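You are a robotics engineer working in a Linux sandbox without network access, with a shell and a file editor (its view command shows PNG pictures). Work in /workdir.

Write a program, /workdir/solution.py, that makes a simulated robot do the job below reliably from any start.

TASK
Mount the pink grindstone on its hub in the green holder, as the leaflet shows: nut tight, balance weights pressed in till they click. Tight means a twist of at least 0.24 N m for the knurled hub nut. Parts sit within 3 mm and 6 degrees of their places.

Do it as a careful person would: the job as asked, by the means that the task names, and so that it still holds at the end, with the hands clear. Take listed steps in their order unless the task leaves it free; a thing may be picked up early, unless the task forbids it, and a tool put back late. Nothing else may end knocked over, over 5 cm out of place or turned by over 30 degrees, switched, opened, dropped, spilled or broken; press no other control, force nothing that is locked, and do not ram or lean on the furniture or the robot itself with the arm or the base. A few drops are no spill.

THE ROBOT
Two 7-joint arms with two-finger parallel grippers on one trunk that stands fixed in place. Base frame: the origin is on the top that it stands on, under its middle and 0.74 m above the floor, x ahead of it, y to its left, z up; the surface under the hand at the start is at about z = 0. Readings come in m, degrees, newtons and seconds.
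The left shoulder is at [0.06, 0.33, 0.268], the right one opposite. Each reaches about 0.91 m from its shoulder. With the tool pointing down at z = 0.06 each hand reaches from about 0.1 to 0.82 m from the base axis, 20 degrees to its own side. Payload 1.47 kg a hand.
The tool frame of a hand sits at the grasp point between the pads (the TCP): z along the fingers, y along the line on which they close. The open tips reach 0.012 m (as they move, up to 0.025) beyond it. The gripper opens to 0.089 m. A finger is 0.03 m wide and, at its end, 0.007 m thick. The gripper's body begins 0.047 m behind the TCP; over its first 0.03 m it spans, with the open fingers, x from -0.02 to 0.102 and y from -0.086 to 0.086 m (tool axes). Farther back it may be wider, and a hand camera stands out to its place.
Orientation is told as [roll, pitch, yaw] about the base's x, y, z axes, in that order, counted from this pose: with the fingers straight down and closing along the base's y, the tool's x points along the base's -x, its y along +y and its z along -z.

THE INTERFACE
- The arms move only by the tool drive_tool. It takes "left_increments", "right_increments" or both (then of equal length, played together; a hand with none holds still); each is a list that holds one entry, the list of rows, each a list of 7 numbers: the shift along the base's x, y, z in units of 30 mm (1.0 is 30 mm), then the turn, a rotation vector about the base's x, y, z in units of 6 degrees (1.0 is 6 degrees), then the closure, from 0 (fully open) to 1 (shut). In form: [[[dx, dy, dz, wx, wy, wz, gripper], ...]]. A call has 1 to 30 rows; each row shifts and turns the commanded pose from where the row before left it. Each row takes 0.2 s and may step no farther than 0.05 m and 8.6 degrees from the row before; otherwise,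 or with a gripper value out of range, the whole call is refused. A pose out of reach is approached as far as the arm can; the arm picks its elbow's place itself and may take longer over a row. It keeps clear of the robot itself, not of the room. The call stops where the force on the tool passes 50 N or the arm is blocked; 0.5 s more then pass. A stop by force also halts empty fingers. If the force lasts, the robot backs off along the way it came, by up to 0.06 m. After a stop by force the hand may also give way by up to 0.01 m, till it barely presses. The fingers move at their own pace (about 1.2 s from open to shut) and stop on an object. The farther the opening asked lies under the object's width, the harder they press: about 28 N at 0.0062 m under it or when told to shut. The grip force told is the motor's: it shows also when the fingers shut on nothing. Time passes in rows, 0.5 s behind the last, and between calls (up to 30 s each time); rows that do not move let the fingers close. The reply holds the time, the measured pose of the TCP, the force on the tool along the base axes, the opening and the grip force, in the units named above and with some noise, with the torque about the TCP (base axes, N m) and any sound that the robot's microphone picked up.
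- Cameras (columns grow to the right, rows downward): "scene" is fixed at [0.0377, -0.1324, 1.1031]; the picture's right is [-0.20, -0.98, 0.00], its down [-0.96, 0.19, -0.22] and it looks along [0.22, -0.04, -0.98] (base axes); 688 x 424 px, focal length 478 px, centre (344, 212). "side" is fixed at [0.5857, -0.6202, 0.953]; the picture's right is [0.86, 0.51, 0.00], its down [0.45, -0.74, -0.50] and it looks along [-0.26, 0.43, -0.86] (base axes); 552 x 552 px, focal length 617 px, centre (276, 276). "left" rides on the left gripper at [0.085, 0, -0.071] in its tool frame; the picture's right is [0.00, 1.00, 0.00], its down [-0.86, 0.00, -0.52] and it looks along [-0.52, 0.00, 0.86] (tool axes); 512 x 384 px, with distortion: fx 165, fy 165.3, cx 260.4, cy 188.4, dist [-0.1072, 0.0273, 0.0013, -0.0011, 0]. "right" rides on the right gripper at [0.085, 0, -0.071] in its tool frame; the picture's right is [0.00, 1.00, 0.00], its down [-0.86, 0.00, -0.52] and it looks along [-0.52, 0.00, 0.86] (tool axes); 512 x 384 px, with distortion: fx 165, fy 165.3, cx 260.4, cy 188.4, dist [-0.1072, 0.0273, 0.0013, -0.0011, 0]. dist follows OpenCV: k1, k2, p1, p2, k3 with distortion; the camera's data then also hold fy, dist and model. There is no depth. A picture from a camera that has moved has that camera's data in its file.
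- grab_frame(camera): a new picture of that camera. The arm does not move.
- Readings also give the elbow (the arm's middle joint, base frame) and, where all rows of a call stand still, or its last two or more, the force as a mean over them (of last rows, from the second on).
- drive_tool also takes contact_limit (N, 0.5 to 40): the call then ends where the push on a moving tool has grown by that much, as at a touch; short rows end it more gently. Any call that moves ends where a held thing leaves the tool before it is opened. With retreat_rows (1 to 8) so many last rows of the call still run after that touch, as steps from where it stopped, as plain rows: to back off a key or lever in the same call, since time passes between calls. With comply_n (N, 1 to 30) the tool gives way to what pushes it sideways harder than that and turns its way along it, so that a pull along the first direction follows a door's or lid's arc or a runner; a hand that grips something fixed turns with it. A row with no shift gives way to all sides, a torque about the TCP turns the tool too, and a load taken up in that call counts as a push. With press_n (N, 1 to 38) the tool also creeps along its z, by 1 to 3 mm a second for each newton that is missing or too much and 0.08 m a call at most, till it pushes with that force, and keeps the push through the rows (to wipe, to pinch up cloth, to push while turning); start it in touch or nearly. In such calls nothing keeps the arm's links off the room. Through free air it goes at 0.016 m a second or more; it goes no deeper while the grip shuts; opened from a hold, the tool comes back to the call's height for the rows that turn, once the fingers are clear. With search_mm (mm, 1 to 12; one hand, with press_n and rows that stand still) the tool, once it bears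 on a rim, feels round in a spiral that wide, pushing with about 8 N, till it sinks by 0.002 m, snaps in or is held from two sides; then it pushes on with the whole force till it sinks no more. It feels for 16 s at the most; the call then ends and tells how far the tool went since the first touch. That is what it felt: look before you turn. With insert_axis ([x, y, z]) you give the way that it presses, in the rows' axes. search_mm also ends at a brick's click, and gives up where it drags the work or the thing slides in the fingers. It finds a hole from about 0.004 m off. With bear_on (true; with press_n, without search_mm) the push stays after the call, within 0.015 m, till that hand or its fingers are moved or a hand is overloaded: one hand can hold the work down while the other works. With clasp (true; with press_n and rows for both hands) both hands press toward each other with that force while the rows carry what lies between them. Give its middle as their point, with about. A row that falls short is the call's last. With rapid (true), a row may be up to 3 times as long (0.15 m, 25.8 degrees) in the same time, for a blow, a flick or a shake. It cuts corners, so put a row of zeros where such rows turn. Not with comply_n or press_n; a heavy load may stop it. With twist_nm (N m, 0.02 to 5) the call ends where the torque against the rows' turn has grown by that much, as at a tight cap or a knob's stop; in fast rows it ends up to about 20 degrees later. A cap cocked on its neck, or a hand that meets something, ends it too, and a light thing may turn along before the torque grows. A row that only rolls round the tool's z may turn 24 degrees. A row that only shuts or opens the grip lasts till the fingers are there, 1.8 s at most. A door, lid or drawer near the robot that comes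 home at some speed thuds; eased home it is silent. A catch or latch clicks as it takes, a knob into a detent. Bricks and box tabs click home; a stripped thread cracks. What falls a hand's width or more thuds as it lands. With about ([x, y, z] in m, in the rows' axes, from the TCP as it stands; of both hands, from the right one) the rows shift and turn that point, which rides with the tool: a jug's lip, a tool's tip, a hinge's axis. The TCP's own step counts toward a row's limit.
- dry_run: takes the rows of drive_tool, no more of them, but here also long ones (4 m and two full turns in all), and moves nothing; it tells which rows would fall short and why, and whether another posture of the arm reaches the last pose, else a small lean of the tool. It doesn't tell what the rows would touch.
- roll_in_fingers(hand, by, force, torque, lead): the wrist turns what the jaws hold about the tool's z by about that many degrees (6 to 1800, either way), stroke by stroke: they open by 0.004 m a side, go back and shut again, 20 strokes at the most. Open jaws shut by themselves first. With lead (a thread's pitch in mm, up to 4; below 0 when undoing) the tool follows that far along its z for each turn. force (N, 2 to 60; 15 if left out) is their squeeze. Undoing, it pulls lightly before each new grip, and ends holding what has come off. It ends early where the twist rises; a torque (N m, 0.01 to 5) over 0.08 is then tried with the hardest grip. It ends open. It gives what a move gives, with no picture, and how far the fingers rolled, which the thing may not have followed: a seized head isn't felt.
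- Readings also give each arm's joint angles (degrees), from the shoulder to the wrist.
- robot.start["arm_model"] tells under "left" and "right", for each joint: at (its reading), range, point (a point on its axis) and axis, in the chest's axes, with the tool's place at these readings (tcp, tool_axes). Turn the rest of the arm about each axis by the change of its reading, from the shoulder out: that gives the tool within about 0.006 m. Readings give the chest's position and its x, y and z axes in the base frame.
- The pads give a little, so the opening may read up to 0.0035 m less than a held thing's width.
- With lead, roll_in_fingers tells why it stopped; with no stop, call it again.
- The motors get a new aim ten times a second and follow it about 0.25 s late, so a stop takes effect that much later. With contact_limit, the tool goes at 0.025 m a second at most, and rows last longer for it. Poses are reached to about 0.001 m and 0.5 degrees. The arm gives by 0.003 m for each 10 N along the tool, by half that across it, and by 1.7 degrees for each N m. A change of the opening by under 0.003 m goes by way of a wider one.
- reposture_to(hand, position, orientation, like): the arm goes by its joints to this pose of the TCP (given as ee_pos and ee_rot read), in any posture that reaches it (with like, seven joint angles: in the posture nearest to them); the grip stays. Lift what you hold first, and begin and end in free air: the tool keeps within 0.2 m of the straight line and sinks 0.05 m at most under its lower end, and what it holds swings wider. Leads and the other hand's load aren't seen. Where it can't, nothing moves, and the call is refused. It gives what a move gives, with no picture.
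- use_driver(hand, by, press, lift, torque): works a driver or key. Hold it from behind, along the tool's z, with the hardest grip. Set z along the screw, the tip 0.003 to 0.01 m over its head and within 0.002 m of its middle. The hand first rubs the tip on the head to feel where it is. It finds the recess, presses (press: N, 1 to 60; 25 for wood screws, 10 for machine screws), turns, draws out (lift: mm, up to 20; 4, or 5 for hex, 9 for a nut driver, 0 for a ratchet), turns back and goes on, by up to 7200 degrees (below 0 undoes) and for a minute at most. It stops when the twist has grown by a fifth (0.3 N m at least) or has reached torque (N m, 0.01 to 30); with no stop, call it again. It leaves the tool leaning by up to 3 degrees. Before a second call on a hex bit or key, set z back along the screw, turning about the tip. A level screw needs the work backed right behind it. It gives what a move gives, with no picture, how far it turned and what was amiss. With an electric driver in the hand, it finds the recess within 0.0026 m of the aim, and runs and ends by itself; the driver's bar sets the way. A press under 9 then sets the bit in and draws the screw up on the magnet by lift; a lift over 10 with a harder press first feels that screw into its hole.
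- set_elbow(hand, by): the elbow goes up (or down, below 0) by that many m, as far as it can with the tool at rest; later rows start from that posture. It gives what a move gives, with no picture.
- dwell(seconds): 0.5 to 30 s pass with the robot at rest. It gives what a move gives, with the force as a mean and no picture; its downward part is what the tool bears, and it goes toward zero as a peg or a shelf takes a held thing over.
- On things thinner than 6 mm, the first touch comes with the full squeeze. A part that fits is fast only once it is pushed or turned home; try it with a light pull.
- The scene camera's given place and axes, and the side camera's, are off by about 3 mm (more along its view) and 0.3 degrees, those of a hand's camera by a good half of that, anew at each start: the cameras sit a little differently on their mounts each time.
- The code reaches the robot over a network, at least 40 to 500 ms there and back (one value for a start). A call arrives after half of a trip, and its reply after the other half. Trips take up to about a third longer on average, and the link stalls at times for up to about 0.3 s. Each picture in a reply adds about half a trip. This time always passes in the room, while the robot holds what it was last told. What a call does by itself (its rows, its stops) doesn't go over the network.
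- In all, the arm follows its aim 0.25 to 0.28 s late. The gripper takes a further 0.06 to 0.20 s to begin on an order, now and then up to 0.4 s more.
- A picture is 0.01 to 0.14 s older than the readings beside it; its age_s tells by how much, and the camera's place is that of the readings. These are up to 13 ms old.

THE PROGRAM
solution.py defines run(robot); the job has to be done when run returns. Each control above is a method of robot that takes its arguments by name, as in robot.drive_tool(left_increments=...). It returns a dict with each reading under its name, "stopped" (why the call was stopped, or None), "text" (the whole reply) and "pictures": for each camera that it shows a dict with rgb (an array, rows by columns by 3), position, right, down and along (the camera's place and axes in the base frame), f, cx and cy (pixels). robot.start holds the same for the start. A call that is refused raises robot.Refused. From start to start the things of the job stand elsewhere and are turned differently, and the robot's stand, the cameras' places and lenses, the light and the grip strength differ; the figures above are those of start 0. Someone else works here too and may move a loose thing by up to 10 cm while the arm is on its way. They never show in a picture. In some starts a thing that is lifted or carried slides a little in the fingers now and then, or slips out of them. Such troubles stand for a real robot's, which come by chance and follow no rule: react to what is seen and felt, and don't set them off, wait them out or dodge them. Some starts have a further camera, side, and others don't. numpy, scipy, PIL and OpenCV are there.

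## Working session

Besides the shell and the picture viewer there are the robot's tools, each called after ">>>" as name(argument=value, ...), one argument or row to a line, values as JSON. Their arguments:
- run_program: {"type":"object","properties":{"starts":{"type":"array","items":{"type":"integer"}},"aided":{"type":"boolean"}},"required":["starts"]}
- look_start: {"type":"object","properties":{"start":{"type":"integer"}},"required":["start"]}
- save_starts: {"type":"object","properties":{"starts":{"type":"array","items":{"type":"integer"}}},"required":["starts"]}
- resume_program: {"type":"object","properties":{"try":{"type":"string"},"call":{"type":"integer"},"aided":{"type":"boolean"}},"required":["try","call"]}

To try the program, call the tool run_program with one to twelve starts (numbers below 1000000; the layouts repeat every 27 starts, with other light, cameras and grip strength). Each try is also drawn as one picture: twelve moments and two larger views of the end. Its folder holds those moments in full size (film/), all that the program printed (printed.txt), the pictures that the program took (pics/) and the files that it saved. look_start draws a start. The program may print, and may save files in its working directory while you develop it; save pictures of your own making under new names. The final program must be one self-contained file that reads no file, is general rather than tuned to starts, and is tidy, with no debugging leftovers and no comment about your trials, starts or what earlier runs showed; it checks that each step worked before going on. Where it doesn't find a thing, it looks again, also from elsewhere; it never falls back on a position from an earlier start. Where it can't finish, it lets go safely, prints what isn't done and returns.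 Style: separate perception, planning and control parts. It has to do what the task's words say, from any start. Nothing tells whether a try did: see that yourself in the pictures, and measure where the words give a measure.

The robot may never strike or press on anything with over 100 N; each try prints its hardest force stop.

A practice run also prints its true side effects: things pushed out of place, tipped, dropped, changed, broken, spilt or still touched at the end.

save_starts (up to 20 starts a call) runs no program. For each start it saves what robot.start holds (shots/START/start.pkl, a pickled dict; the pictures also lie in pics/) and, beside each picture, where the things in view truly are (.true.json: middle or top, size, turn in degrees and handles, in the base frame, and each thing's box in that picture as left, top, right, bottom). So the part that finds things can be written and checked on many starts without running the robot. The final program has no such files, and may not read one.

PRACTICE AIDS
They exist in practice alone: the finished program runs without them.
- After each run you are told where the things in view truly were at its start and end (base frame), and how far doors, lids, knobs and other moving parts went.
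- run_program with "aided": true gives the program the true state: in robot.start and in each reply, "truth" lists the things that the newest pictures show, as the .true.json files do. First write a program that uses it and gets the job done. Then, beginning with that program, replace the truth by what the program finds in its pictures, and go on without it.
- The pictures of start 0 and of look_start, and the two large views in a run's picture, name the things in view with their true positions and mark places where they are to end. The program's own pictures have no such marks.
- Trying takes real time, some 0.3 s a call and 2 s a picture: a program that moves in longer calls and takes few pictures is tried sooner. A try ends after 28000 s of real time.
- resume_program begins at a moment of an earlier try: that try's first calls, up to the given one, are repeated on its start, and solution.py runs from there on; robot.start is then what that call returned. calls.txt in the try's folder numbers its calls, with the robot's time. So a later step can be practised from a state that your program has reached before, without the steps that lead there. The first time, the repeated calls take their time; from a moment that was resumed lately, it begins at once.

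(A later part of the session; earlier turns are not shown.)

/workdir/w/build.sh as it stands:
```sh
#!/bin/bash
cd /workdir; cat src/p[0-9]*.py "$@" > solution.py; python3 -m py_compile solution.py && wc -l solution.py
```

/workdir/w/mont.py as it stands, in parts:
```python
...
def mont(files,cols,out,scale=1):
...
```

View /workdir/runs/043_start136/film.png

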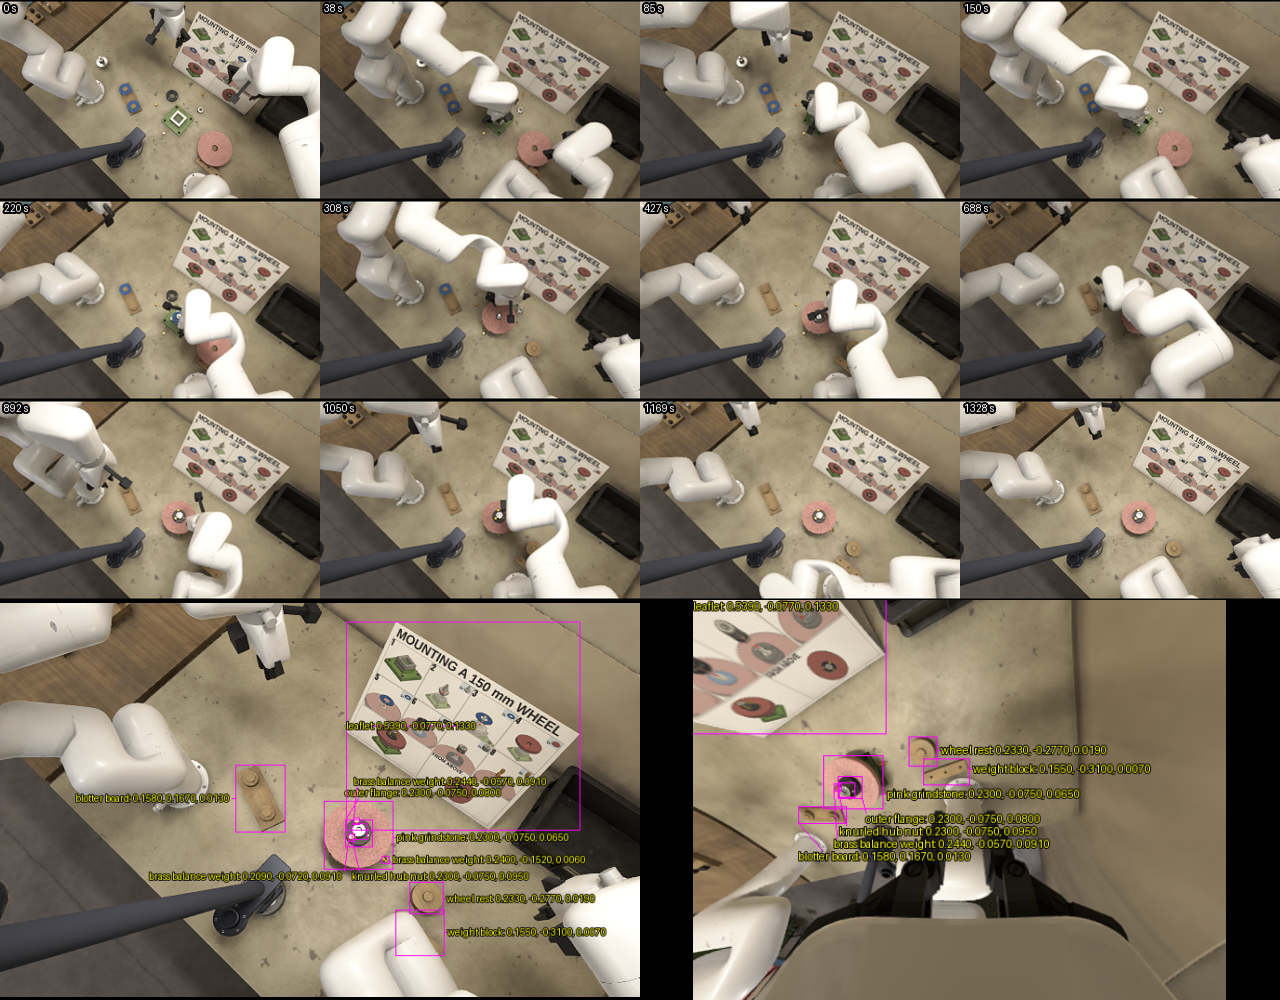

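```bash
cd /workdir; ls runs/043_start136/pics | grep png | sed -n 78,100p | tr '\n' ' '; sed -n 338,390p runs/043_start136/calls.txt | tr '\n' ';'; grep -n grab runs/043_start136/calls.txt | awk -F: '{print NR": "$1}' | sed -n 74,92p | tr '\n' ' '; cat w/mont.py
```

```text
399_left.png 403_left.png 407_left.png 413_left.png 416_left.png 419_left.png 423_left.png 426_left.png 430_right.png 439_right.png 442_right.png 445_right.png 448_left.png 451_left.png 454_left.png 457_left.png 460_right.png 463_right.png 466_right.png 470_right.png 472_scene.png 475_right.png 479_right.png 338 790.5 s drive_tool;339 792.9 s reposture_to;340 794.4 s dwell;341 794.9 s grab_frame;342 795.5 s dry_run;343 798.0 s drive_tool;344 799.4 s dwell;345 799.9 s grab_frame;346 802.9 s drive_tool;347 804.6 s drive_tool;348 806.5 s drive_tool;349 809.1 s drive_tool;350 812.2 s reposture_to;351 813.7 s dwell;352 814.1 s grab_frame;353 816.8 s drive_tool;354 818.3 s drive_tool;355 819.8 s dwell;356 820.2 s grab_frame;357 822.0 s drive_tool;358 824.6 s drive_tool;359 826.0 s dwell;360 826.4 s grab_frame;361 828.0 s drive_tool;362 829.9 s drive_tool;363 831.5 s drive_tool;364 833.1 s reposture_to;365 834.5 s dwell;366 835.0 s grab_frame;367 838.3 s reposture_to;368 839.7 s dwell;369 840.2 s grab_frame;370 841.8 s reposture_to;371 843.2 s dwell;372 843.7 s grab_frame;373 845.6 s reposture_to;374 847.0 s dwell;375 847.5 s grab_frame;376 849.9 s reposture_to;377 851.3 s dwell;378 851.8 s grab_frame;379 873.2 s reposture_to;380 875.6 s reposture_to;381 877.1 s dwell;382 877.5 s grab_frame;383 879.3 s drive_tool;384 883.4 s drive_tool;385 889.2 s drive_tool;386 892.4 s drive_tool;387 894.1 s drive_tool;388 896.1 s reposture_to;389 897.5 s dwell;390 898.0 s grab_frame;74: 352 75: 356 76: 360 77: 366 78: 369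 79: 372 80: 375 81: 378 82: 382 83: 390 84: 393 85: 396 86: 399 87: 402 88: 405 89: 408 90: 411 91: 414 92: 417 import cv2,numpy as np,glob,sys
def mont(files,cols,out,scale=1):
    ims=[cv2.imread(f) if isinstance(f,str) else f for f in files]
    h=max(i.shape[0] for i in ims);w=max(i.shape[1] for i in ims)
    rows=(len(ims)+cols-1)//cols
    M=np.zeros((rows*h,cols*w,3),np.uint8)
    for k,i in enumerate(ims):
        M[k//cols*h:k//cols*h+i.shape[0],k%cols*w:k%cols*w+i.shape[1]]=i
        if isinstance(files[k],str): cv2.putText(M,files[k][-28:],(k%cols*w+3,k//cols*h+14),0,0.45,(0,255,255),1)
    if scale!=1: M=cv2.resize(M,None,fx=scale,fy=scale,interpolation=cv2.INTER_CUBIC if scale>1 else cv2.INTER_AREA)
    cv2.imwrite(out,M)
if __name__=='__main__':
    mont(sys.argv[4:],int(sys.argv[2]),sys.argv[1],float(sys.argv[3]))
```

```bash
cd /workdir; cat src/p5_planning.py | sed -n 1,330p
```

```text
# ======================================================================================
# Planning: grips, postures and ways that keep clear of everything else
# ======================================================================================

YAWS = np.arange(0.0, 360.0, 15.0)
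PITCHES = (0, 15, -15, 30, -30, 45, -45)
CARRY_HEIGHT = STUD_TOP + 0.022
CRADLE_HEIGHT = STUD_TOP + 0.038
JAW_ROOM = 0.014
LIFT_OFF = 0.008
MOST_MOVED = 0.14
NUDGE_RISE, NUDGE_WAY = 0.07, 0.055
CRADLE_PITCH = 33.0
# How high the fingertips may meet the stone (see Cradle), each with a cost.
CRADLE_TOUCHES = ((-0.009, 0.0), (-0.005, 1.0), (0.007, 4.5))
FIXTURE_SIZES = {"crate": (0.103, 0.15, 0.103, 0.014), "block": (0.0625, 0.017, 0.011, 0.003),
                 "board": (0.08, 0.03, 0.006, 0.003)}


def part_spheres(part):
    """Points all over a part."""
    points = []
    for radius, bottom, top in part.shape.sections:
        for circle in spaced(0, radius, 0.012)[1:]:
            around = heading(spaced(0, 360, np.degrees((0.004 if circle == radius else 0.012) / circle))[1:])
            points += [around * circle + height * UP
                       for height in (spaced(bottom, top, 0.016) if circle == radius else [top])]
    return spheres(np.vstack(points) @ part.frame.T + part.foot, 0.0)


def stand_spheres(part):
    """The rest or the peg that a part lies on."""
    around = 0.026 * heading(YAWS) if part.kind == "stone" else 0.008 * heading(YAWS[::3])
    return spheres(part.foot + np.vstack([around - 0.008 * UP, 0.3 * around]), 0.008)


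def slab_spheres(place, half_x, half_y, top, radius):
    step = max(0.008, 2 * radius)
    return spheres(place.to_base(lattice(spaced(-half_x, half_x, step), spaced(-half_y, half_y, step),
                                         spaced(0, top, 0.05)[1:])), radius)


@dataclass
class Bench:
    """All that is known of the bench; `phantoms` look like parts, but could be neither taken up nor moved."""
    holder: Place
    leaflet: Place
    posts: list
    parts: list = field(default_factory=list)
    fixtures: dict = field(default_factory=dict)
    stands: list = field(default_factory=list)
    phantoms: list = field(default_factory=list)
    surveyed: bool = False

    def loose(self, kind=None):
        return [part for part in self.parts if not part.mounted and kind in (None, part.kind)]

    def stack(self, kind=None):
        return [part for part in self.parts if part.mounted and kind in (None, part.kind)]

    def unmounted(self, kind):
        return COUNTS[kind] - len(self.stack(kind))

    def misses(self, kind):
        return len(self.loose(kind)) < self.unmounted(kind)

    def beneath(self, part):
        """The mounted parts that a loose part lies on."""
        if level_gap(part.foot, self.holder.origin) < 0.012:
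            return self.stack()
        return self.stack("stone") if part.lying and part.ground > STONE_SEAT else []

    def note(self, found):
        """Takes in newly seen loose parts; one too many of a kind counts only if it can be a known one, moved."""
        def gap(first, second):
            return level_gap(first.middle, second.middle) if first.kind == second.kind else np.inf

        unseen = [part for part in self.loose() if all(gap(part, new) > 0.012 for new in found)]
        found = sorted(found, key=lambda new: min((gap(part, new) for part in self.loose()), default=1.0) > 0.012)
        self.parts = self.stack() + unseen
        for new in found:
            if not self.misses(new.kind):
                moved = min(unseen, key=partial(gap, new), default=None)
                if moved is None or gap(moved, new) > MOST_MOVED:
                    continue
                unseen.remove(moved)
                self.parts.remove(moved)
            self.parts.append(new)
            if abs(new.foot[2] - STAND_HEIGHTS.get(new.kind, np.inf)) < 0.002:
                stand = stand_spheres(new)
                self.stands = [old for old in self.stands if level_gap(old[0], stand[0]) > 0.005] + [stand]

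    def bounds(self):
        corners = self.holder.to_base(lattice(BENCH_DEPTH, BENCH_WIDTH, [0.0]))
        return corners.min(axis=0), corners.max(axis=0)

    def open_at(self, points):
        """Where neither the leaflet, nor the robot, nor the crate takes up the bench."""
        local = self.leaflet.to_local(points)
        free = self.covers(points, 0.02) & ((local[..., 0] < 0) | (np.abs(local[..., 1]) > LEAFLET_WIDTH / 2 + 0.01))
        for post in self.posts:
            free &= level_gap(points, post) > 0.078
        if crate := self.fixtures.get("crate"):
            free &= np.any(np.abs(crate.to_local(points)[..., :2]) > np.add(FIXTURE_SIZES["crate"][:2], 0.04), axis=-1)
        return free

    def levels(self, kind, points):
        """The heights at which a loose part may rest, each with where that is."""
        aside = level_gap(points, self.holder.origin)
        nearest = COLLAR_HALF if kind == "blotter" else PLATE_HALF
        yield 0.0, np.abs(self.holder.to_local(points)[..., :2]).max(axis=-1) > nearest
        if kind in STAND_HEIGHTS:
            yield STAND_HEIGHTS[kind], aside > PLATE_HALF
        if self.stack("stone"):
            yield UPPER_BLOTTER_SEAT, (aside > SHAPES["flange"].radius + 0.004) & (aside < SHAPES["stone"].radius)

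    def covers(self, points, margin):
        local = self.holder.to_local(points)
        return ((local[..., 0] > BENCH_DEPTH[0] + margin) & (local[..., 0] < BENCH_DEPTH[1] - margin)
                & (local[..., 1] > BENCH_WIDTH[0] + margin) & (local[..., 1] < BENCH_WIDTH[1] - margin))

    def wall_room(self, points):
        """Distance from the walls behind and to the right, and from the things on the next bench."""
        local = self.holder.to_local(points)
        return np.min([BENCH_DEPTH[1] - local[..., 0], local[..., 1] - BENCH_WIDTH[0],
                       BENCH_WIDTH[1] + 0.3 - local[..., 1]], axis=0)

    def obstacles(self, without=()):
        sheet = lattice(spaced(-LEAFLET_WIDTH / 2, LEAFLET_WIDTH / 2, 0.02), spaced(0, LEAFLET_LENGTH, 0.02))
        collar = slab_spheres(self.holder, COLLAR_HALF, COLLAR_HALF, COLLAR_TOP, 0.0)
        rows = [MAST, spheres(self.leaflet.to_base(leaflet_points(*sheet.T)), 0.014),
                slab_spheres(self.holder, PLATE_HALF, PLATE_HALF, PLATE_TOP, 0.0),
                collar[level_gap(collar[:, :3], self.holder.origin) > 0.021],
                spheres(self.holder.to_base(lattice([-0.044, 0.044], [-0.044, 0.044], [PLATE_TOP])), 0.007)]
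        rows += [slab_spheres(place, *FIXTURE_SIZES[name]) for name, place in self.fixtures.items()]
        if not self.surveyed:
            blanket = lattice(spaced(*BENCH_DEPTH, 0.04), spaced(*BENCH_WIDTH, 0.04), [0.055])
            rows.append(spheres(self.holder.to_base(blanket + np.outer(blanket[:, 0] > 0.2, 0.045 * UP)), 0.02))
        return np.vstack(rows + self.stands + [part_spheres(part) for part in self.parts if part not in without])


@dataclass
class Stance:
    """A pose of a hand in free air, with the arm's posture there."""
    hand: str
    position: np.ndarray
    rotation: np.ndarray
    joints: np.ndarray
    cost: float = 0.0


@dataclass
class Cradle:
    """How both hands hold the stone, which is too wide for one: the open fingers slope in towards it.

    `touch` is the height of the fingertips' corners over the stone's underside. Below zero the stone
    lies on the fingers; above zero, for where there is no room beneath, they clasp its side.
    On the way to the holder the whole hold turns by `swing`.
    """
    opening: float
    touch: float
    bearings: dict
    swing: float = 0.0

    @property
    def half_angle(self):
        return np.degrees(np.arcsin(self.opening / SHAPES["stone"].grip_width))

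    @property
    def underlap(self):
        return max(-self.touch, 0) * np.tan(np.radians(CRADLE_PITCH))

    @property
    def free_gap(self):
        return self.underlap + 0.005

    def pose(self, hand, foot, gap):
        """A hand's pose at `gap` from a stone."""
        bearing = self.bearings[hand]
        rotation = tool_rotation(CRADLE_PITCH, bearing)
        reach = SHAPES["stone"].radius * np.cos(np.radians(self.half_angle)) - self.underlap + gap
        corner = [FINGER_HALF, 0.0, tip_depth(self.opening)]
        return foot + reach * heading(bearing) + self.touch * UP - rotation @ corner, rotation


def carried(foot, height=CARRY_HEIGHT):
    """The point over a place at the height at which parts are carried."""
    return foot * [1, 1, 0] + height * UP


def backing(rotations, rise):
    """The way back along the fingers that raises the hand by so much."""
    return rotations[..., 2] * rise / np.minimum(rotations[..., 2:, 2], -0.4)


def pitch_of(held):
    """The tool's pitch at which a held part is upright."""
    return np.degrees(np.arctan2(held.axis[0], -held.axis[2]))


def held_part(kind, pitch, across, height):
    """A part in the tool's axes: its axis meets the fingers' ends at `across`, at `height` over its foot."""
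    axis, width = tool_rotation(pitch, 0.0).T @ UP, SHAPES[kind].grip_width
    return Part(kind, np.array([across, 0.0, tip_depth(width)]) - height * axis, axis, span=width)


def grips(part):
    """Ways to hold a part such that it can be mounted from there, each with a cost."""
    if part.kind == "weight":
        # Near the fingers' side, and leaning away from it: the nut stands right beside the hole.
        for lean, side in itertools.product((45, 35) if part.lying else (0, 15, 28, 40), (1, -1)):
            across = FINGER_HALF - 0.005 / np.cos(np.radians(lean))
            sink = (FINGER_HALF + across) * np.sin(np.radians(lean))
            height = 0.0125 if part.lying else max(0.0105, 0.002 + sink)
            yield held_part("weight", side * lean, side * across, height), 0 if part.lying else (lean / 22) ** 2
        return
    if part.kind == "nut" and part.lying:
        yield from ((held_part("nut", pitch, 0.0, 0.004), 0) for pitch in (45, -45, 35, -35))
        return
    fallen_card = part.kind == "blotter" and part.fallen
    if fallen_card and part.lean < 8:
        # The pads ride over card that lies flat; the fingers' bare corners, which stand farther apart, catch its edge.
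        for pitch, cost in ((55, 0.0), (45, 0.3), (35, 3.0), (-35, 3.0)):
            held = held_part("blotter", pitch, -np.sign(pitch) * FINGER_HALF, -0.0008)
            ahead = tool_rotation(pitch, 0.0).T @ [-0.0022 * np.sign(pitch), 0.0, 0.0]
            yield replace(held, foot=held.foot + ahead, span=held.span - 0.0015), cost
        return
    lowest = {"hub": 0.029, "flange": 0.0025, "nut": 0.005, "blotter": -min(0.004, part.foot[2] - 0.0003)}[part.kind]
    holds = [(pitch, -0.009 * np.clip(pitch / 30, -1, 1), (pitch / 25) ** 2) for pitch in PITCHES]
    holds += [(side * pitch, -side * 0.0105, 1.5) for pitch in (0, 15) for side in (1, -1) if fallen_card]
    for pitch, across, cost in holds:
        height = lowest + (FINGER_HALF - abs(across)) * np.sin(np.radians(abs(pitch)))
        yield held_part(part.kind, pitch, across, height), cost


def end_grips(part):
    """Ways to hold a lying part from end to end, near a corner of the fingers."""
    inset, length = 0.53 * part.shape.radius, part.shape.height
    for side, end in itertools.product((1, -1), repeat=2):
        foot = np.array([side * (FINGER_HALF - inset), -end * length / 2, tip_depth(length) - inset])
        yield Part(part.kind, foot, np.array([0.0, end, 0.0]), span=length), 2.5


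def section_grips(part, section, lean):
    """Ways to hold a toppled part across one of its sections, such that it can be set down with the given lean."""
    shape, across = part.shape, spaced(-0.0105, 0.0105, 0.0015)[:, None]
    radius, bottom, top = section
    middle, tip = (bottom + top) / 2, tip_depth(2 * radius)
    # The fingers' corners stay over the bench in both poses, and over a wider section beneath.
    floors = [(rest, shape.rest_height(rest) + middle * np.cos(np.radians(rest))) for rest in (part.lean, lean)]
    leans, rooms = np.transpose(floors + [(0.0, middle - bottom - 0.002)] * (radius < shape.radius))
    for slant, side in itertools.product(PITCHES, (1, -1)):
        pitch = side * ((part.lean + lean) / 2 + slant)
        tilts = np.radians(pitch - side * leans)
        camera_heights = rooms + CAMERA_IN_TOOL[0] * np.sin(tilts) + (tip - CAMERA_IN_TOOL[2]) * np.cos(tilts)
        if np.cos(tilts).min() < 0.3 or camera_heights[:2].min() < 0.03:
            continue
        sinks = FINGER_HALF * np.abs(np.sin(tilts)) + across * np.sin(tilts)
        depths = np.minimum(((rooms - 0.0015 - sinks) / np.cos(tilts)).min(axis=1), 0.008)
        best, axis = np.argmax(depths - 0.1 * np.abs(across[:, 0])), tool_rotation(pitch, 0.0).T @ UP
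        if depths[best] > -0.2 * (top - bottom):
            foot = np.array([across[best, 0], 0.0, tip - depths[best]]) - middle * axis
            yield Part(part.kind, foot, axis, span=2 * radius), (slant / 25) ** 2 - 400 * min(depths[best], 0)


def bench_grips(part, lean):
    """Ways to hold a toppled part, only to set it down elsewhere with the given lean."""
    if lean == round(part.lean) == 90:
        yield from end_grips(part)
    for section in sorted({part.shape.sections[part.shape.gripped], max(part.shape.sections)}):
        yield from section_grips(part, section, lean)


def pick_rotations(part, held):
    """Tool axes with which a part that lies as it does comes to be held in the given way."""
    if abs(held.axis[1]) > 0.7:
        return np.array([tool_rotation(pitch, azimuth(part.axis * held.axis[1]) - 90) for pitch in PITCHES])
    yaws = azimuth(part.axis) + np.array([0.0, 180.0] if part.lying else [0.0, 180.0, 15.0, 195.0, -15.0, 165.0])
    return part.frame @ tool_rotation(pitch_of(held), yaws if 10 < part.lean < 170 else YAWS)


def crowding(clearance, least=0.002):
    """The cost of passing close to something."""
    return np.where(clearance < least, np.inf, 3 * np.exp(-np.maximum(clearance - least, 0) / 0.005))


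class Planner:
    def __init__(self, chains, bench):
        self.chains, self.bench = chains, bench
        self.columns = np.vstack([chain.column for chain in chains.values()])

    def supposing(self, gone, come=()):
        """A planner for the bench as it will be when some parts have gone from it and others have come."""
        parts = [part for part in self.bench.parts if part not in gone] + list(come)
        return Planner(self.chains, replace(self.bench, parts=parts))

    def obstacles(self, without=()):
        return np.vstack([self.bench.obstacles(without), self.columns])

    def obstacles_round_stack(self):
        obstacles = self.obstacles([part for part in self.bench.parts
                                    if level_gap(part.middle, self.bench.holder.origin) < 0.03])
        return obstacles[level_gap(obstacles[:, :3], self.bench.holder.origin) > 0.045]

    def arm_spheres(self, hand, joints):
        """Spheres that hold an arm and its hand in all the given postures."""
        chain = self.chains[hand]
        tcp, tool, _, _ = chain.forward(joints)
        rows = [spheres(tcp + tool @ centre, radius) for centre, radius in (
            ([0, 0, -0.01], 0.06), ([0, 0, -0.08], 0.085), ([0, 0, -0.15], 0.06), (CAMERA_IN_TOOL, 0.045))]
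        return np.vstack(rows + [chain.links(joints).reshape(-1, 4)])

    def clearance(self, hand, positions, rotations, joints, boxes, obstacles, held=None):
        """For each pose, the least distance of arm, hand and held part from the obstacles."""
        centres, halves = boxes.mean(axis=1), (boxes[:, 1] - boxes[:, 0]) / 2
        chain = self.chains[hand]
        apart = np.vstack([obstacles[level_gap(obstacles[:, :3], chain.shoulder) > 0.001],
                           spheres(self.chains[other(hand)].shoulder + np.outer([0.05, 0.2], UP), 0.14)])
        least = []
        for position, rotation, links in zip(positions, rotations, chain.links(joints)):
            local = (obstacles[:, :3] - position) @ rotation
            near = np.linalg.norm(local - [0, 0, -0.09], axis=1) - obstacles[:, 3] < 0.23
            local, radii = local[near], obstacles[near, 3]
            beyond = np.abs(local[:, None] - centres) - halves
            gaps = [np.linalg.norm(np.maximum(beyond, 0), axis=2).min(axis=1) - radii,
                    sphere_gaps(links, apart), self.bench.wall_room(links[:, :3]) - links[:, 3],
                    self.bench.wall_room(centres @ rotation.T + position) - 0.05]
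            floors = position[2] + centres @ rotation[2] - halves @ np.abs(rotation[2])
```

```bash
cd /workdir; cat src/p5_planning.py | sed -n 330,600p; cd runs/043_start136/pics; F=$(ls | grep png | sed -n 76,87p); python3 - $F <<'EOF'
import sys,cv2
sys.path.insert(0,'/workdir/w')
from mont import mont
ims=[]
for f in sys.argv[1:]:
    im=cv2.imread(f)[110:290,170:350];im=cv2.resize(im,None,fx=2,fy=2,interpolation=cv2.INTER_CUBIC);cv2.putText(im,f,(3,14),0,.5,(0,255,255),1);ims.append(im)
mont(ims,4,'/workdir/w/m136.png')
EOF
```

```text
            floors = position[2] + centres @ rotation[2] - halves @ np.abs(rotation[2])
            may_touch = (boxes[:, 0, 2] > -0.035) & (floors > -0.0015)
            gaps.append(floors + 0.05 * may_touch)
            if held is not None:
                along = (local - held.foot) @ held.axis
                aside = np.linalg.norm(np.cross(local - held.foot, held.axis), axis=1)
                gaps += [np.hypot(np.maximum(aside - radius, 0), along - np.clip(along, bottom, top)) - radii + 0.0015
                         for radius, bottom, top in held.shape.sections]
            least.append(np.concatenate(gaps).min())
        return np.array(least)

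    def postures(self, hand, positions, rotations):
        """For each pose the easiest posture, and its strain."""
        chain = self.chains[hand]
        seeds = chain.seed(positions, rotations)
        seeds = np.vstack([seeds, seeds * [1, 1, 1, 1, 1, 1, -1]])
        joints, strain = chain.solve(np.tile(positions, (2, 1)), np.tile(rotations, (2, 1, 1)), seeds)
        best = np.arange(len(positions)) + len(positions) * strain.reshape(2, -1).argmin(axis=0)
        return joints[best], strain[best]

    def stances(self, hand, positions, rotations, ways, boxes, obstacles, held=None, least=0.002):
        """The stances at `ways` from the poses from which the hand can go straight to them."""
        low, strain = self.postures(hand, positions, rotations)
        reached = np.isfinite(strain)
        if not reached.any():
            return []
        positions, rotations, ways, low, strain = (
            values[reached] for values in (positions, rotations, ways + 0 * positions, low, strain))
        high, high_strain = self.chains[hand].solve(positions + ways, rotations, low)
        room = np.min([self.clearance(hand, positions + share * ways, rotations, low + share * (high - low),
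                                      boxes, obstacles, held if share > 0.1 else None)
                       for share in ((0.0, 0.12, 0.25, 0.42, 0.6, 1.0) if ways.any() else (0.0,))], axis=0)
        costs = np.maximum(strain, high_strain) + crowding(room, least) + (np.abs(high - low).max(axis=1) / 50) ** 4
        return [Stance(hand, *entry) for entry in zip(positions + ways, rotations, high, costs) if entry[-1] < 8]

    def placings(self, hand, held, seats):
        """Stances above the seats (foot and tool yaw) from which a held part can be set down upright."""
        feet, yaws = (np.array(column) for column in zip(*seats))
        rotations, width = tool_rotation(pitch_of(held), yaws), held.span
        return self.stances(hand, feet - rotations @ held.foot, rotations, carried(feet) - feet,
                            hand_boxes(width, width + JAW_ROOM), self.obstacles_round_stack())

    def pickings(self, hand, part, held):
        """Stances from which a hand can go straight down to grip a part in the given way."""
        rotations, width = pick_rotations(part, held), held.span
        obstacles = self.obstacles([part] + self.bench.beneath(part))
        among = partial(self.stances, hand, part.foot - rotations @ held.foot, rotations,
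                        backing(rotations, max(CARRY_HEIGHT - part.foot[2], 0.05)), hand_boxes(width, width + JAW_ROOM))
        if (stances := among(obstacles, held)) or part.kind != "blotter":
            return stances
        # If need be, the fingertips come down on the board or the plate that a fallen blotter lies on.
        higher = obstacles[obstacles[:, 2] + obstacles[:, 3] > PLATE_TOP + 0.001]
        return [replace(stance, cost=stance.cost + 5) for stance in among(higher, held)]

    def settings(self, places, hand, held):
        """Stances from which a held part can be set down, for the first few of the places (with costs) that suit."""
        options = ([replace(stance, cost=stance.cost + cost) for stance in self.pickings(hand, place, held)]
                   for place, cost in places)
        return [stance for stances in itertools.islice(filter(None, options), 3) for stance in stances]

    def picking(self, part, ways, onward=None, spoilt=()):
        """The best stance above a part and which of the ways to grip it from there, or None.

        `onward` gives for a hand and a grip the stances that the part may go to; `spoilt` are stances that failed.
        """
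        best = None
        for (held, grip_cost), hand in itertools.product(sorted(ways, key=lambda way: way[1]), HANDS):
            if best is not None and best[0].cost <= grip_cost + 0.1:
                break
            stances = [replace(stance, cost=stance.cost + 4 * failures) for stance in self.pickings(hand, part, held)
                       if (failures := sum(alike(stance, bad) for bad in spoilt)) < 2]
            later = [stance.cost for stance in onward(hand, held)] if stances and onward else [0.0]
            if stances and later:
                stance = cheapest(stances)
                stance.cost += grip_cost + min(later)
                if best is None or stance.cost < best[0].cost:
                    best = stance, held
        return best

    def pressings(self, point, yaws, opening):
        """Stances over the stack from which the fingertips can go straight down to a point."""
        positions = np.tile(point + tip_depth(opening) * UP, (len(yaws), 1))
        return [stance for hand in HANDS for stance in self.stances(
            hand, positions, tool_rotation(0.0, yaws), carried(point) + 0.01 * UP - point,
            hand_boxes(opening, opening + JAW_ROOM), self.obstacles_round_stack())]

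    def nudgings(self, part):
        """A way on which a hemmed-in part gets more room, and stances from which a fingertip comes down to push it.

        The fingertip goes behind the part, or into a ring's bore; failing that, onto it.
        """
        shape, obstacles = part.shape, self.obstacles([part])
        tops = obstacles[:, 2] + obstacles[:, 3]
        hemming = obstacles[(tops > part.ground + 0.003) & (tops < 0.25)] * [1, 1, 0, 1]
        ways, higher = NUDGE_WAY * heading(YAWS[::2]), obstacles[tops > part.middle[2]]
        room = sum(sphere_gaps(spheres(part.middle * [1, 1, 0] + share * ways, 0.0), hemming) for share in (0.4, 1, 2))
        offsets = (0.0, 0.02) if shape.bore > 0.01 else (-FINGER_HALF - max(shape.radius, shape.height / 2), 0.0)
        rotations = np.vstack([turn(lean * heading(side)) @ tool_rotation(0.0, side + YAWS[::6]) for lean, side in
                               lattice([15, 38, 55], azimuth(ways[room.argmax()]) + spaced(20, 160, 35))])
        lowest_edges = -np.sign(rotations[:, 2].round(3)) * [FINGER_HALF, 0.007, tip_depth(0.0)]
        tips = np.einsum("nij,nj->ni", rotations, lowest_edges)
        for offset, way in itertools.product(offsets, ways[np.argsort(-room)[:7]]):
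            passed = np.vstack([higher, higher[level_gap(higher[:, :3], part.middle) < 0.12] - np.append(way, 0.0)])
            if stances := [replace(stance, cost=stance.cost + 8 * abs(stance.rotation[2, 1])) for hand in HANDS
                           for stance in self.stances(hand, part.middle + offset * unit(way) - tips, rotations,
                                                      backing(rotations, NUDGE_RISE), hand_boxes(0.0, 0.0), passed)]:
                return way, stances
        return None, []

    def later_effort(self, part, ways, onward=None):
        """The cost of taking up a part in one of the given ways once the stone is on the hub."""
        stone = Part("stone", self.bench.holder.origin + STONE_SEAT * UP, mounted=True)
        planner = self.supposing(self.bench.loose("stone") + self.bench.stack("stone"), [stone])
        plan = planner.picking(part, ways, onward)
        return plan[0].cost if plan else np.inf

    def handy_places(self, kind, lean, onward=None):
        """A part as it would rest with a lean at spots with room all round, and the cost of going on from each."""
        spots = self.bench.holder.to_base(lattice(spaced(-0.16, 0.1, 0.02), spaced(-0.3, 0.4, 0.02), [0.0]))
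        obstacles = self.obstacles()
        room = sphere_gaps(spheres(spots, 0.0), obstacles[obstacles[:, 2] < 0.25] * [1, 1, 0, 1])
        way = level_gap(spots, self.bench.holder.origin)
        merit = np.minimum(room, 0.09) - 0.1 * way - (way < 0.17)
        places = []
        for _ in range(7):
            spot = spots[merit.argmax()]
            merit[level_gap(spots, spot) < 0.07] -= 1
            places += resting_poses(kind, spot, lean, 45.0)
        courses = [([(held, cost + 2) for held, cost in grips(places[0])], onward and cache(onward))]
        if lean:
            next_lean = 90 if lean == 180 else 0
            courses.append((list(bench_grips(places[0], next_lean)),
                            cache(partial(self.settings, self.handy_places(kind, next_lean, onward)))))
        efforts = [min(self.later_effort(place, *course) for course in courses) for place in places]
        return [(places[index], efforts[index]) for index in np.argsort(efforts) if np.isfinite(efforts[index])]

    def swing(self, stance, centre, angle, opening):
        """The easier of the two turns by an angle about the vertical through a centre, or None."""
        boxes, obstacles, costs = hand_boxes(opening, opening + JAW_ROOM), self.obstacles_round_stack(), {}
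        for whole in (angle, -angle):
            joints, costs[whole] = stance.joints[None], 0.0
            for rotation in turn(np.outer(np.linspace(0, whole, 8), UP))[:, None]:
                pose = centre + rotation @ (stance.position - centre), rotation @ stance.rotation
                joints, strain = self.chains[stance.hand].solve(*pose, joints)
                room = self.clearance(stance.hand, *pose, joints, boxes, obstacles)
                costs[whole] = max(costs[whole], (strain + crowding(room))[0])
        best = min(costs, key=costs.get)
        return best if costs[best] < 6 else None

    def outlooks(self, hand, eyes, pitches, opening, yaws=YAWS):
        """Stances that put the hand's camera at one of the given places, the first ones for choice."""
        found = []
        for rank, eye in enumerate(eyes):
            rotations = np.vstack([tool_rotation(pitch, yaws) for pitch in pitches])
            stances = self.stances(hand, eye - rotations @ CAMERA_IN_TOOL, rotations, np.zeros(3),
                                   hand_boxes(opening, opening), self.obstacles(), least=0.012)
            found += [replace(stance, cost=stance.cost + 0.5 * rank) for stance in stances]
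            if found and cheapest(found).cost < 0.5 * (rank + 1):
                break
        return found

    def rests(self, hand):
        """Stances high up round the shoulder, with the arm drawn in more or less."""
        radii, bearings = lattice([0.27, 0.19], np.arange(-120.0, 121.0, 20.0)).T
        positions = self.chains[hand].shoulder + radii[:, None] * heading(bearings) + np.outer(0.31 - radii, UP)
        return self.stances(hand, positions, tool_rotation(0.0, bearings + 180), np.zeros(3),
                            hand_boxes(0.0, FULL_OPENING), self.obstacles(), least=0.03)

    def routes(self, start, goal, opening, held, others):
        """Lists of stances by which an arm gets to a goal with room to spare, the shortest first."""
        hand, chain = goal.hand, self.chains[goal.hand]
        obstacles, boxes = np.vstack([self.obstacles(), others]), hand_boxes(opening, opening)
        nodes, checked = [start, goal], {}

        def clear(first, second):
            if (first, second) not in checked:
                joints = sweep([nodes[first].joints, nodes[second].joints])
                positions, rotations, _, _ = chain.forward(joints)
                room = self.clearance(hand, positions, rotations, joints, boxes, obstacles, held)
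                checked[first, second] = room.min() >= min(0.015, room[0] - 0.003 if first == 0 else 1,
                                                           room[-1] - 0.003 if second == 1 else 1)
            return checked[first, second]

        if clear(0, 1):
            yield [goal]
        for end, rise in itertools.product((start, goal), (0.05, 0.12, 0.2)):
            joints, strain = chain.solve(end.position[None] + rise * UP, end.rotation[None], end.joints[None])
            if np.isfinite(strain[0]):
                nodes.append(Stance(hand, end.position + rise * UP, end.rotation, joints[0]))
        nodes += self.rests(hand)[::3]
        lengths = [[60 + np.abs(a.joints - b.joints) @ [1, 1, 1, 1, 0.5, 0.5, 0.3] for b in nodes] for a in nodes]
        ways = [(0, *vias, 1) for count in (1, 2, 3) for vias in itertools.permutations(range(2, len(nodes)), count)]
        for way in sorted(ways, key=lambda way: sum(lengths[a][b] for a, b in zip(way, way[1:]))):
            if all(clear(a, b) for a, b in zip(way, way[1:])):
                yield [nodes[index] for index in way[1:]]

    def cradle_costs(self, cradle, foot, obstacles):
        """The cost of holding the stone at a place, for each pair of the cradle's bearings."""
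        boxes, top = hand_boxes(cradle.opening, cradle.opening), carried(foot, CRADLE_HEIGHT)
        costs, links = [], []
        for hand in HANDS:
            joints, strain = self.postures(hand, *cradle.pose(hand, top, cradle.free_gap))
            room = np.inf
            for share, gap in ((1.0, cradle.free_gap), (0.4, cradle.free_gap), (0.0, cradle.free_gap), (0.0, 0.0)):
                positions, rotations = cradle.pose(hand, foot + share * (top - foot), gap)
                joints, more = self.chains[hand].solve(positions, rotations, joints)
                straight_wrist = np.clip((22 - joints[:, 5]) / 14, 0, None) ** 2
                strain = np.maximum(strain, more + straight_wrist)
                room = np.minimum(room, self.clearance(hand, positions, rotations, joints, boxes, obstacles))
            costs.append(strain + crowding(room))
            links.append(self.chains[hand].links(joints))
        between = np.array([[sphere_gaps(left, right).min() for right in links[1]] for left in links[0]])
        return costs[0][:, None] + costs[1] + crowding(between / 4)

    def cradling(self, stone, spoilt=()):
        """The best way to take the stone to the holder between both hands, or None."""
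        bearings = np.arange(0.0, 181.0, 5.0)
        seat = self.bench.holder.origin + (STONE_SEAT - 0.006) * UP
        best, best_cost = None, 17.0
        for (touch, extra), opening in itertools.product(CRADLE_TOUCHES, (0.085, 0.068, 0.052)):
            if best_cost < extra + 1.5:
                break
            cradle = Cradle(opening, touch, {"left": bearings, "right": bearings + 180})
            stance_angle = cradle.half_angle - np.abs(bearings[:, None] - bearings) / 2
            taking = (self.cradle_costs(cradle, stone.foot, self.obstacles([stone])) + extra
                      + np.where(stance_angle > 10, (np.maximum(32 - stance_angle, 0) / 12) ** 2, np.inf)
                      + np.abs(bearings[:, None] - bearings) / 20)
            for bad in spoilt:
                taking[np.abs(bearings - bad.bearings["left"]) < 12] += 4
            passing, setting = (
                np.pad(self.cradle_costs(cradle, foot, self.obstacles(self.bench.stack() + [stone])), len(bearings),
                       constant_values=np.inf) for foot in (carried((stone.foot + seat) / 2, CRADLE_HEIGHT), seat))
            for steps in range(-14, 15):
                half, whole = (slice(len(bearings) + lag, 2 * len(bearings) + lag) for lag in (steps // 2, steps))
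                costs = taking + 0.1 * passing[half, half] + setting[whole, whole] + abs(steps) / 7
                if costs.min() < best_cost:
                    left, right = bearings[list(np.unravel_index(costs.argmin(), costs.shape))]
                    best = Cradle(opening, touch, {"left": left, "right": right + 180}, 5.0 * steps)
                    best_cost = costs.min()
        return best

    def stance_at(self, hand, position, rotation):
        return Stance(hand, position, rotation, self.postures(hand, position[None], rotation[None])[0][0])


def sphere_gaps(first, second):
    """For each of the first spheres, the gap to the nearest of the second."""
    return (cdist(first[:, :3], second[:, :3]) - second[:, 3]).min(axis=1) - first[:, 3]


def sweep(postures):
    """Postures along straight ways of the joints from one to the next."""
    return np.vstack([np.linspace(a, b, 3 + int(np.abs((b - a) * [1, 1, 1, 1, 0.6, 0.6, 0.3]).max() / 4))
                      for a, b in zip(postures, postures[1:])])


def cheapest(stances):
    return min(stances, key=lambda stance: stance.cost)


def by_cost(stances, joints):
    """The stances in order of cost, with the way there from the given postures of the arms."""
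    return sorted(stances, key=lambda stance: stance.cost + np.abs(stance.joints - joints[stance.hand]).max() / 300)


def alike(first, second):
    return first.hand == second.hand and np.trace(first.rotation.T @ second.rotation) > 2.8
```

View /workdir/w/m136.png

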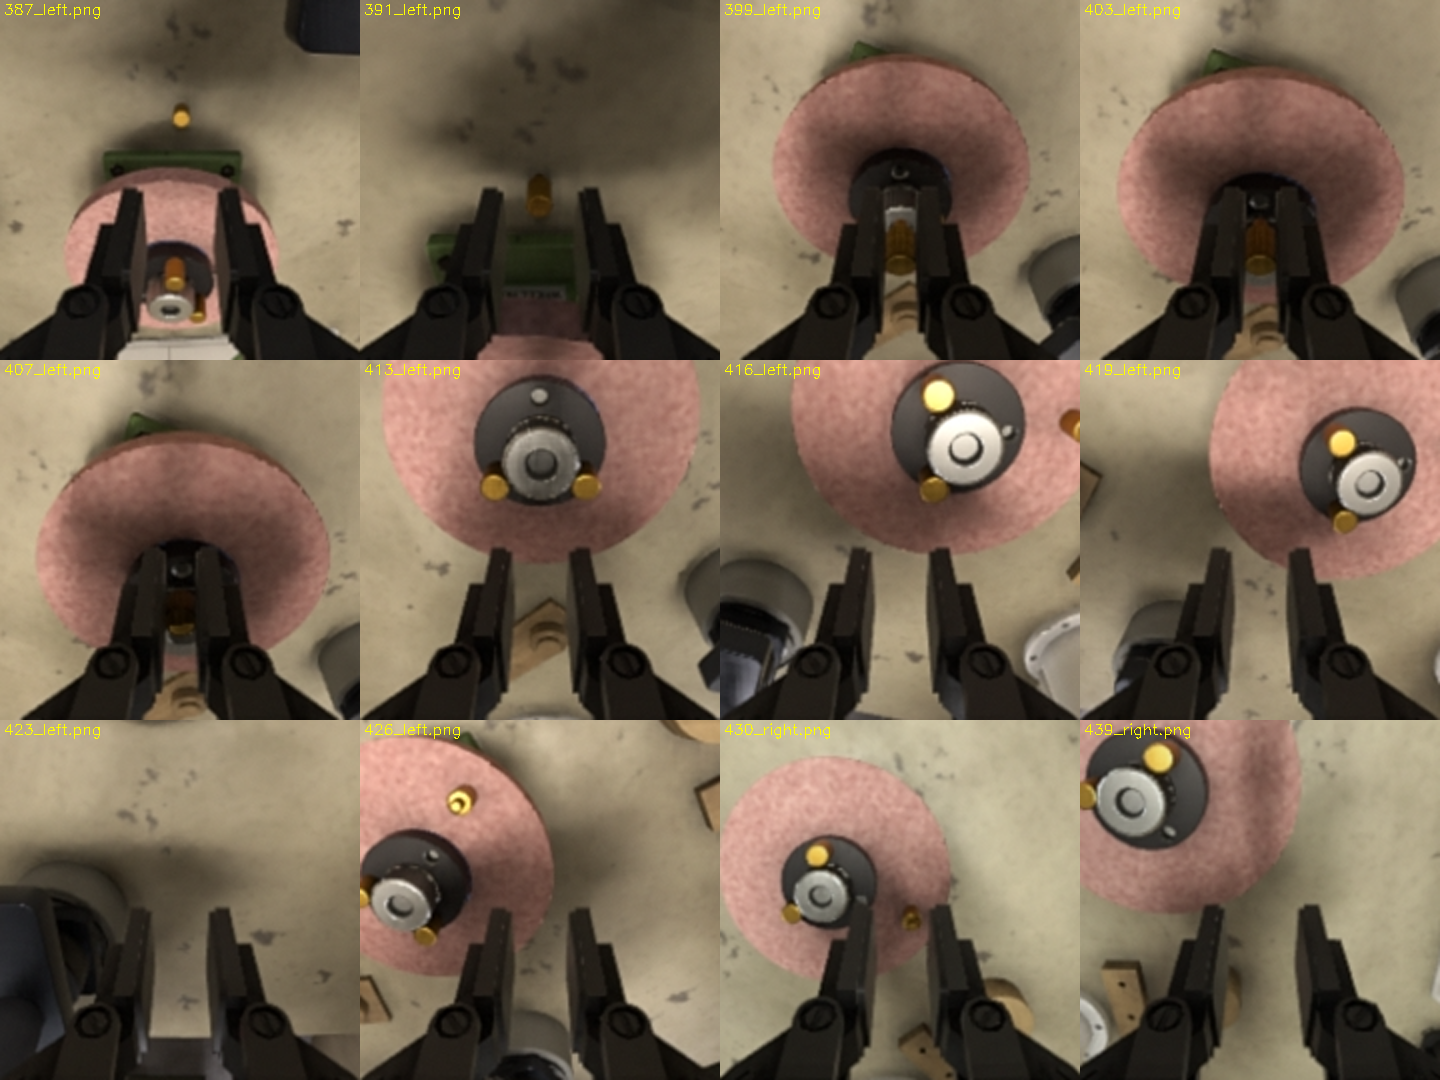

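```bash
cd /workdir; w/build.sh w/dbg.py w/trace.py
```

```text
2643 solution.py
```

>>> run_program(
  starts=[136,143,163],
  aided=true,
)

```text
start 136: the program ran to its end; ended at 879 s after 380 calls; force stops 0; side effects: none; picture: runs/044_start136/film.png
truly, at the start (base frame, m): wheel hub middle [0.203, 0.4, 0.035], turned -172.0 degrees; blue card blotter middle [0.176, 0.211, 0.021], turned -112.0 degrees; pink grindstone middle [0.233, -0.278, 0.038], turned -113.0 degrees; blue card blotter middle [0.14, 0.122, 0.021], turned -112.0 degrees; outer flange middle [0.304, 0.023, 0.006], turned 25.0 degrees; knurled hub nut middle [0.337, -0.124, 0.01], turned 72.0 degrees; brass balance weight middle [0.139, -0.068, 0.012], turned -166.0 degrees; brass balance weight middle [0.217, 0.049, 0.012], turned 154.0 degrees; brass balance weight middle [0.405, -0.086, 0.012], turned 151.0 degrees; leaflet middle [0.539, -0.077, 0.133], turned -86.0 degrees; wheel rest middle [0.233, -0.278, 0.019], turned -113.0 degrees; weight block middle [0.155, -0.31, 0.007], turned -90.0 degrees; blotter board middle [0.158, 0.167, 0.013], turned -112.0 degrees; black crate middle [0.57, -0.485, 0.052], turned -87.0 degrees
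truly, at the end (base frame, m): wheel hub middle [0.23, -0.075, 0.066], turned 88.0 degrees; blue card blotter middle [0.23, -0.075, 0.073], turned -174.0 degrees; pink grindstone middle [0.23, -0.075, 0.065], turned -104.0 degrees; blue card blotter middle [0.231, -0.075, 0.056], turned -129.0 degrees; outer flange middle [0.23, -0.075, 0.08], turned 23.0 degrees; knurled hub nut middle [0.23, -0.075, 0.095], turned 52.0 degrees; brass balance weight middle [0.238, -0.095, 0.091], turned -52.0 degrees; brass balance weight middle [0.243, -0.058, 0.091], turned 116.0 degrees; brass balance weight middle [0.208, -0.073, 0.091], turned 145.0 degrees; blotter board middle [0.158, 0.167, 0.013], turned -112.0 degrees; wheel rest middle [0.232, -0.277, 0.019], turned -112.0 degrees; weight block middle [0.155, -0.31, 0.007], turned -90.0 degrees; leaflet middle [0.539, -0.077, 0.133], turned -86.0 degrees

start 143: the program ran to its end; ended at 788 s after 395 calls; force stops 0; side effects: none; picture: runs/044_start143/film.png
truly, at the start (base frame, m): wheel hub middle [0.359, 0.399, 0.035], turned 25.0 degrees; blue card blotter middle [0.262, 0.235, 0.021], turned -108.0 degrees; pink grindstone middle [0.323, -0.284, 0.038], turned -88.0 degrees; blue card blotter middle [0.233, 0.144, 0.021], turned -108.0 degrees; outer flange middle [0.169, 0.038, 0.006], turned 19.0 degrees; knurled hub nut middle [0.182, -0.184, 0.01], turned -146.0 degrees; brass balance weight middle [0.178, -0.117, 0.012], turned 119.0 degrees; brass balance weight middle [0.339, -0.174, 0.012], turned 121.0 degrees; brass balance weight middle [0.43, -0.298, 0.012], turned 166.0 degrees; wheel rest middle [0.323, -0.284, 0.019], turned -88.0 degrees; weight block middle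 [0.255, -0.31, 0.007], turned -90.0 degrees; blotter board middle [0.248, 0.19, 0.013], turned -108.0 degrees; leaflet middle [0.644, -0.066, 0.133], turned -98.0 degrees; black crate middle [0.67, -0.485, 0.052], turned -87.0 degrees
truly, at the end (base frame, m): wheel hub middle [0.33, -0.075, 0.066], turned 88.0 degrees; blue card blotter middle [0.33, -0.075, 0.056], turned -125.0 degrees; pink grindstone middle [0.33, -0.075, 0.065], turned -89.0 degrees; blue card blotter middle [0.33, -0.075, 0.073], turned -125.0 degrees; outer flange middle [0.33, -0.075, 0.08], turned -28.0 degrees; knurled hub nut middle [0.33, -0.075, 0.095], turned -139.0 degrees; brass balance weight middle [0.352, -0.074, 0.091], turned 106.0 degrees; brass balance weight middle [0.32, -0.094, 0.091], turned 94.0 degrees; brass balance weight middle [0.319, -0.057, 0.091], turned -132.0 degrees; blotter board middle [0.248, 0.19, 0.013], turned -108.0 degrees; weight block middle [0.255, -0.31, 0.007], turned -90.0 degrees; wheel rest middle [0.323, -0.284, 0.019], turned -88.0 degrees

start 163: the program ran to its end; ended at 801 s after 435 calls; force stops 0; side effects: none; picture: runs/044_start163/film.png
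truly, at the start (base frame, m): wheel hub middle [0.203, 0.4, 0.035], turned -172.0 degrees; blue card blotter middle [0.176, 0.211, 0.021], turned -112.0 degrees; pink grindstone middle [0.233, -0.278, 0.038], turned -113.0 degrees; blue card blotter middle [0.14, 0.122, 0.021], turned -112.0 degrees; outer flange middle [0.304, 0.023, 0.006], turned 25.0 degrees; knurled hub nut middle [0.337, -0.124, 0.01], turned 72.0 degrees; brass balance weight middle [0.139, -0.068, 0.012], turned -166.0 degrees; brass balance weight middle [0.217, 0.049, 0.012], turned 154.0 degrees; brass balance weight middle [0.405, -0.086, 0.012], turned 151.0 degrees; leaflet middle [0.539, -0.077, 0.133], turned -86.0 degrees; wheel rest middle [0.233, -0.278, 0.019], turned -113.0 degrees; weight block middle [0.155, -0.31, 0.007], turned -90.0 degrees; black crate middle [0.57, -0.485, 0.052], turned -87.0 degrees; blotter board middle [0.158, 0.167, 0.013], turned -112.0 degrees
truly, at the end (base frame, m): wheel hub middle [0.23, -0.075, 0.066], turned 88.0 degrees; pink grindstone middle [0.23, -0.075, 0.065], turned -109.0 degrees; blue card blotter middle [0.23, -0.075, 0.056], turned -142.0 degrees; outer flange middle [0.23, -0.075, 0.08], turned 22.0 degrees; knurled hub nut middle [0.23, -0.075, 0.095], turned 76.0 degrees; brass balance weight middle [0.238, -0.095, 0.091], turned -54.0 degrees; brass balance weight middle [0.244, -0.058, 0.091], turned 116.0 degrees; brass balance weight middle [0.209, -0.072, 0.091], turned 143.0 degrees; blotter board middle [0.158, 0.167, 0.013], turned -112.0 degrees; wheel rest middle [0.233, -0.278, 0.019], turned -112.0 degrees; weight block middle [0.155, -0.31, 0.007], turned -90.0 degrees; black crate middle [0.57, -0.485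, 0.052], turned -87.0 degrees; leaflet middle [0.539, -0.077, 0.133], turned -86.0 degrees
```

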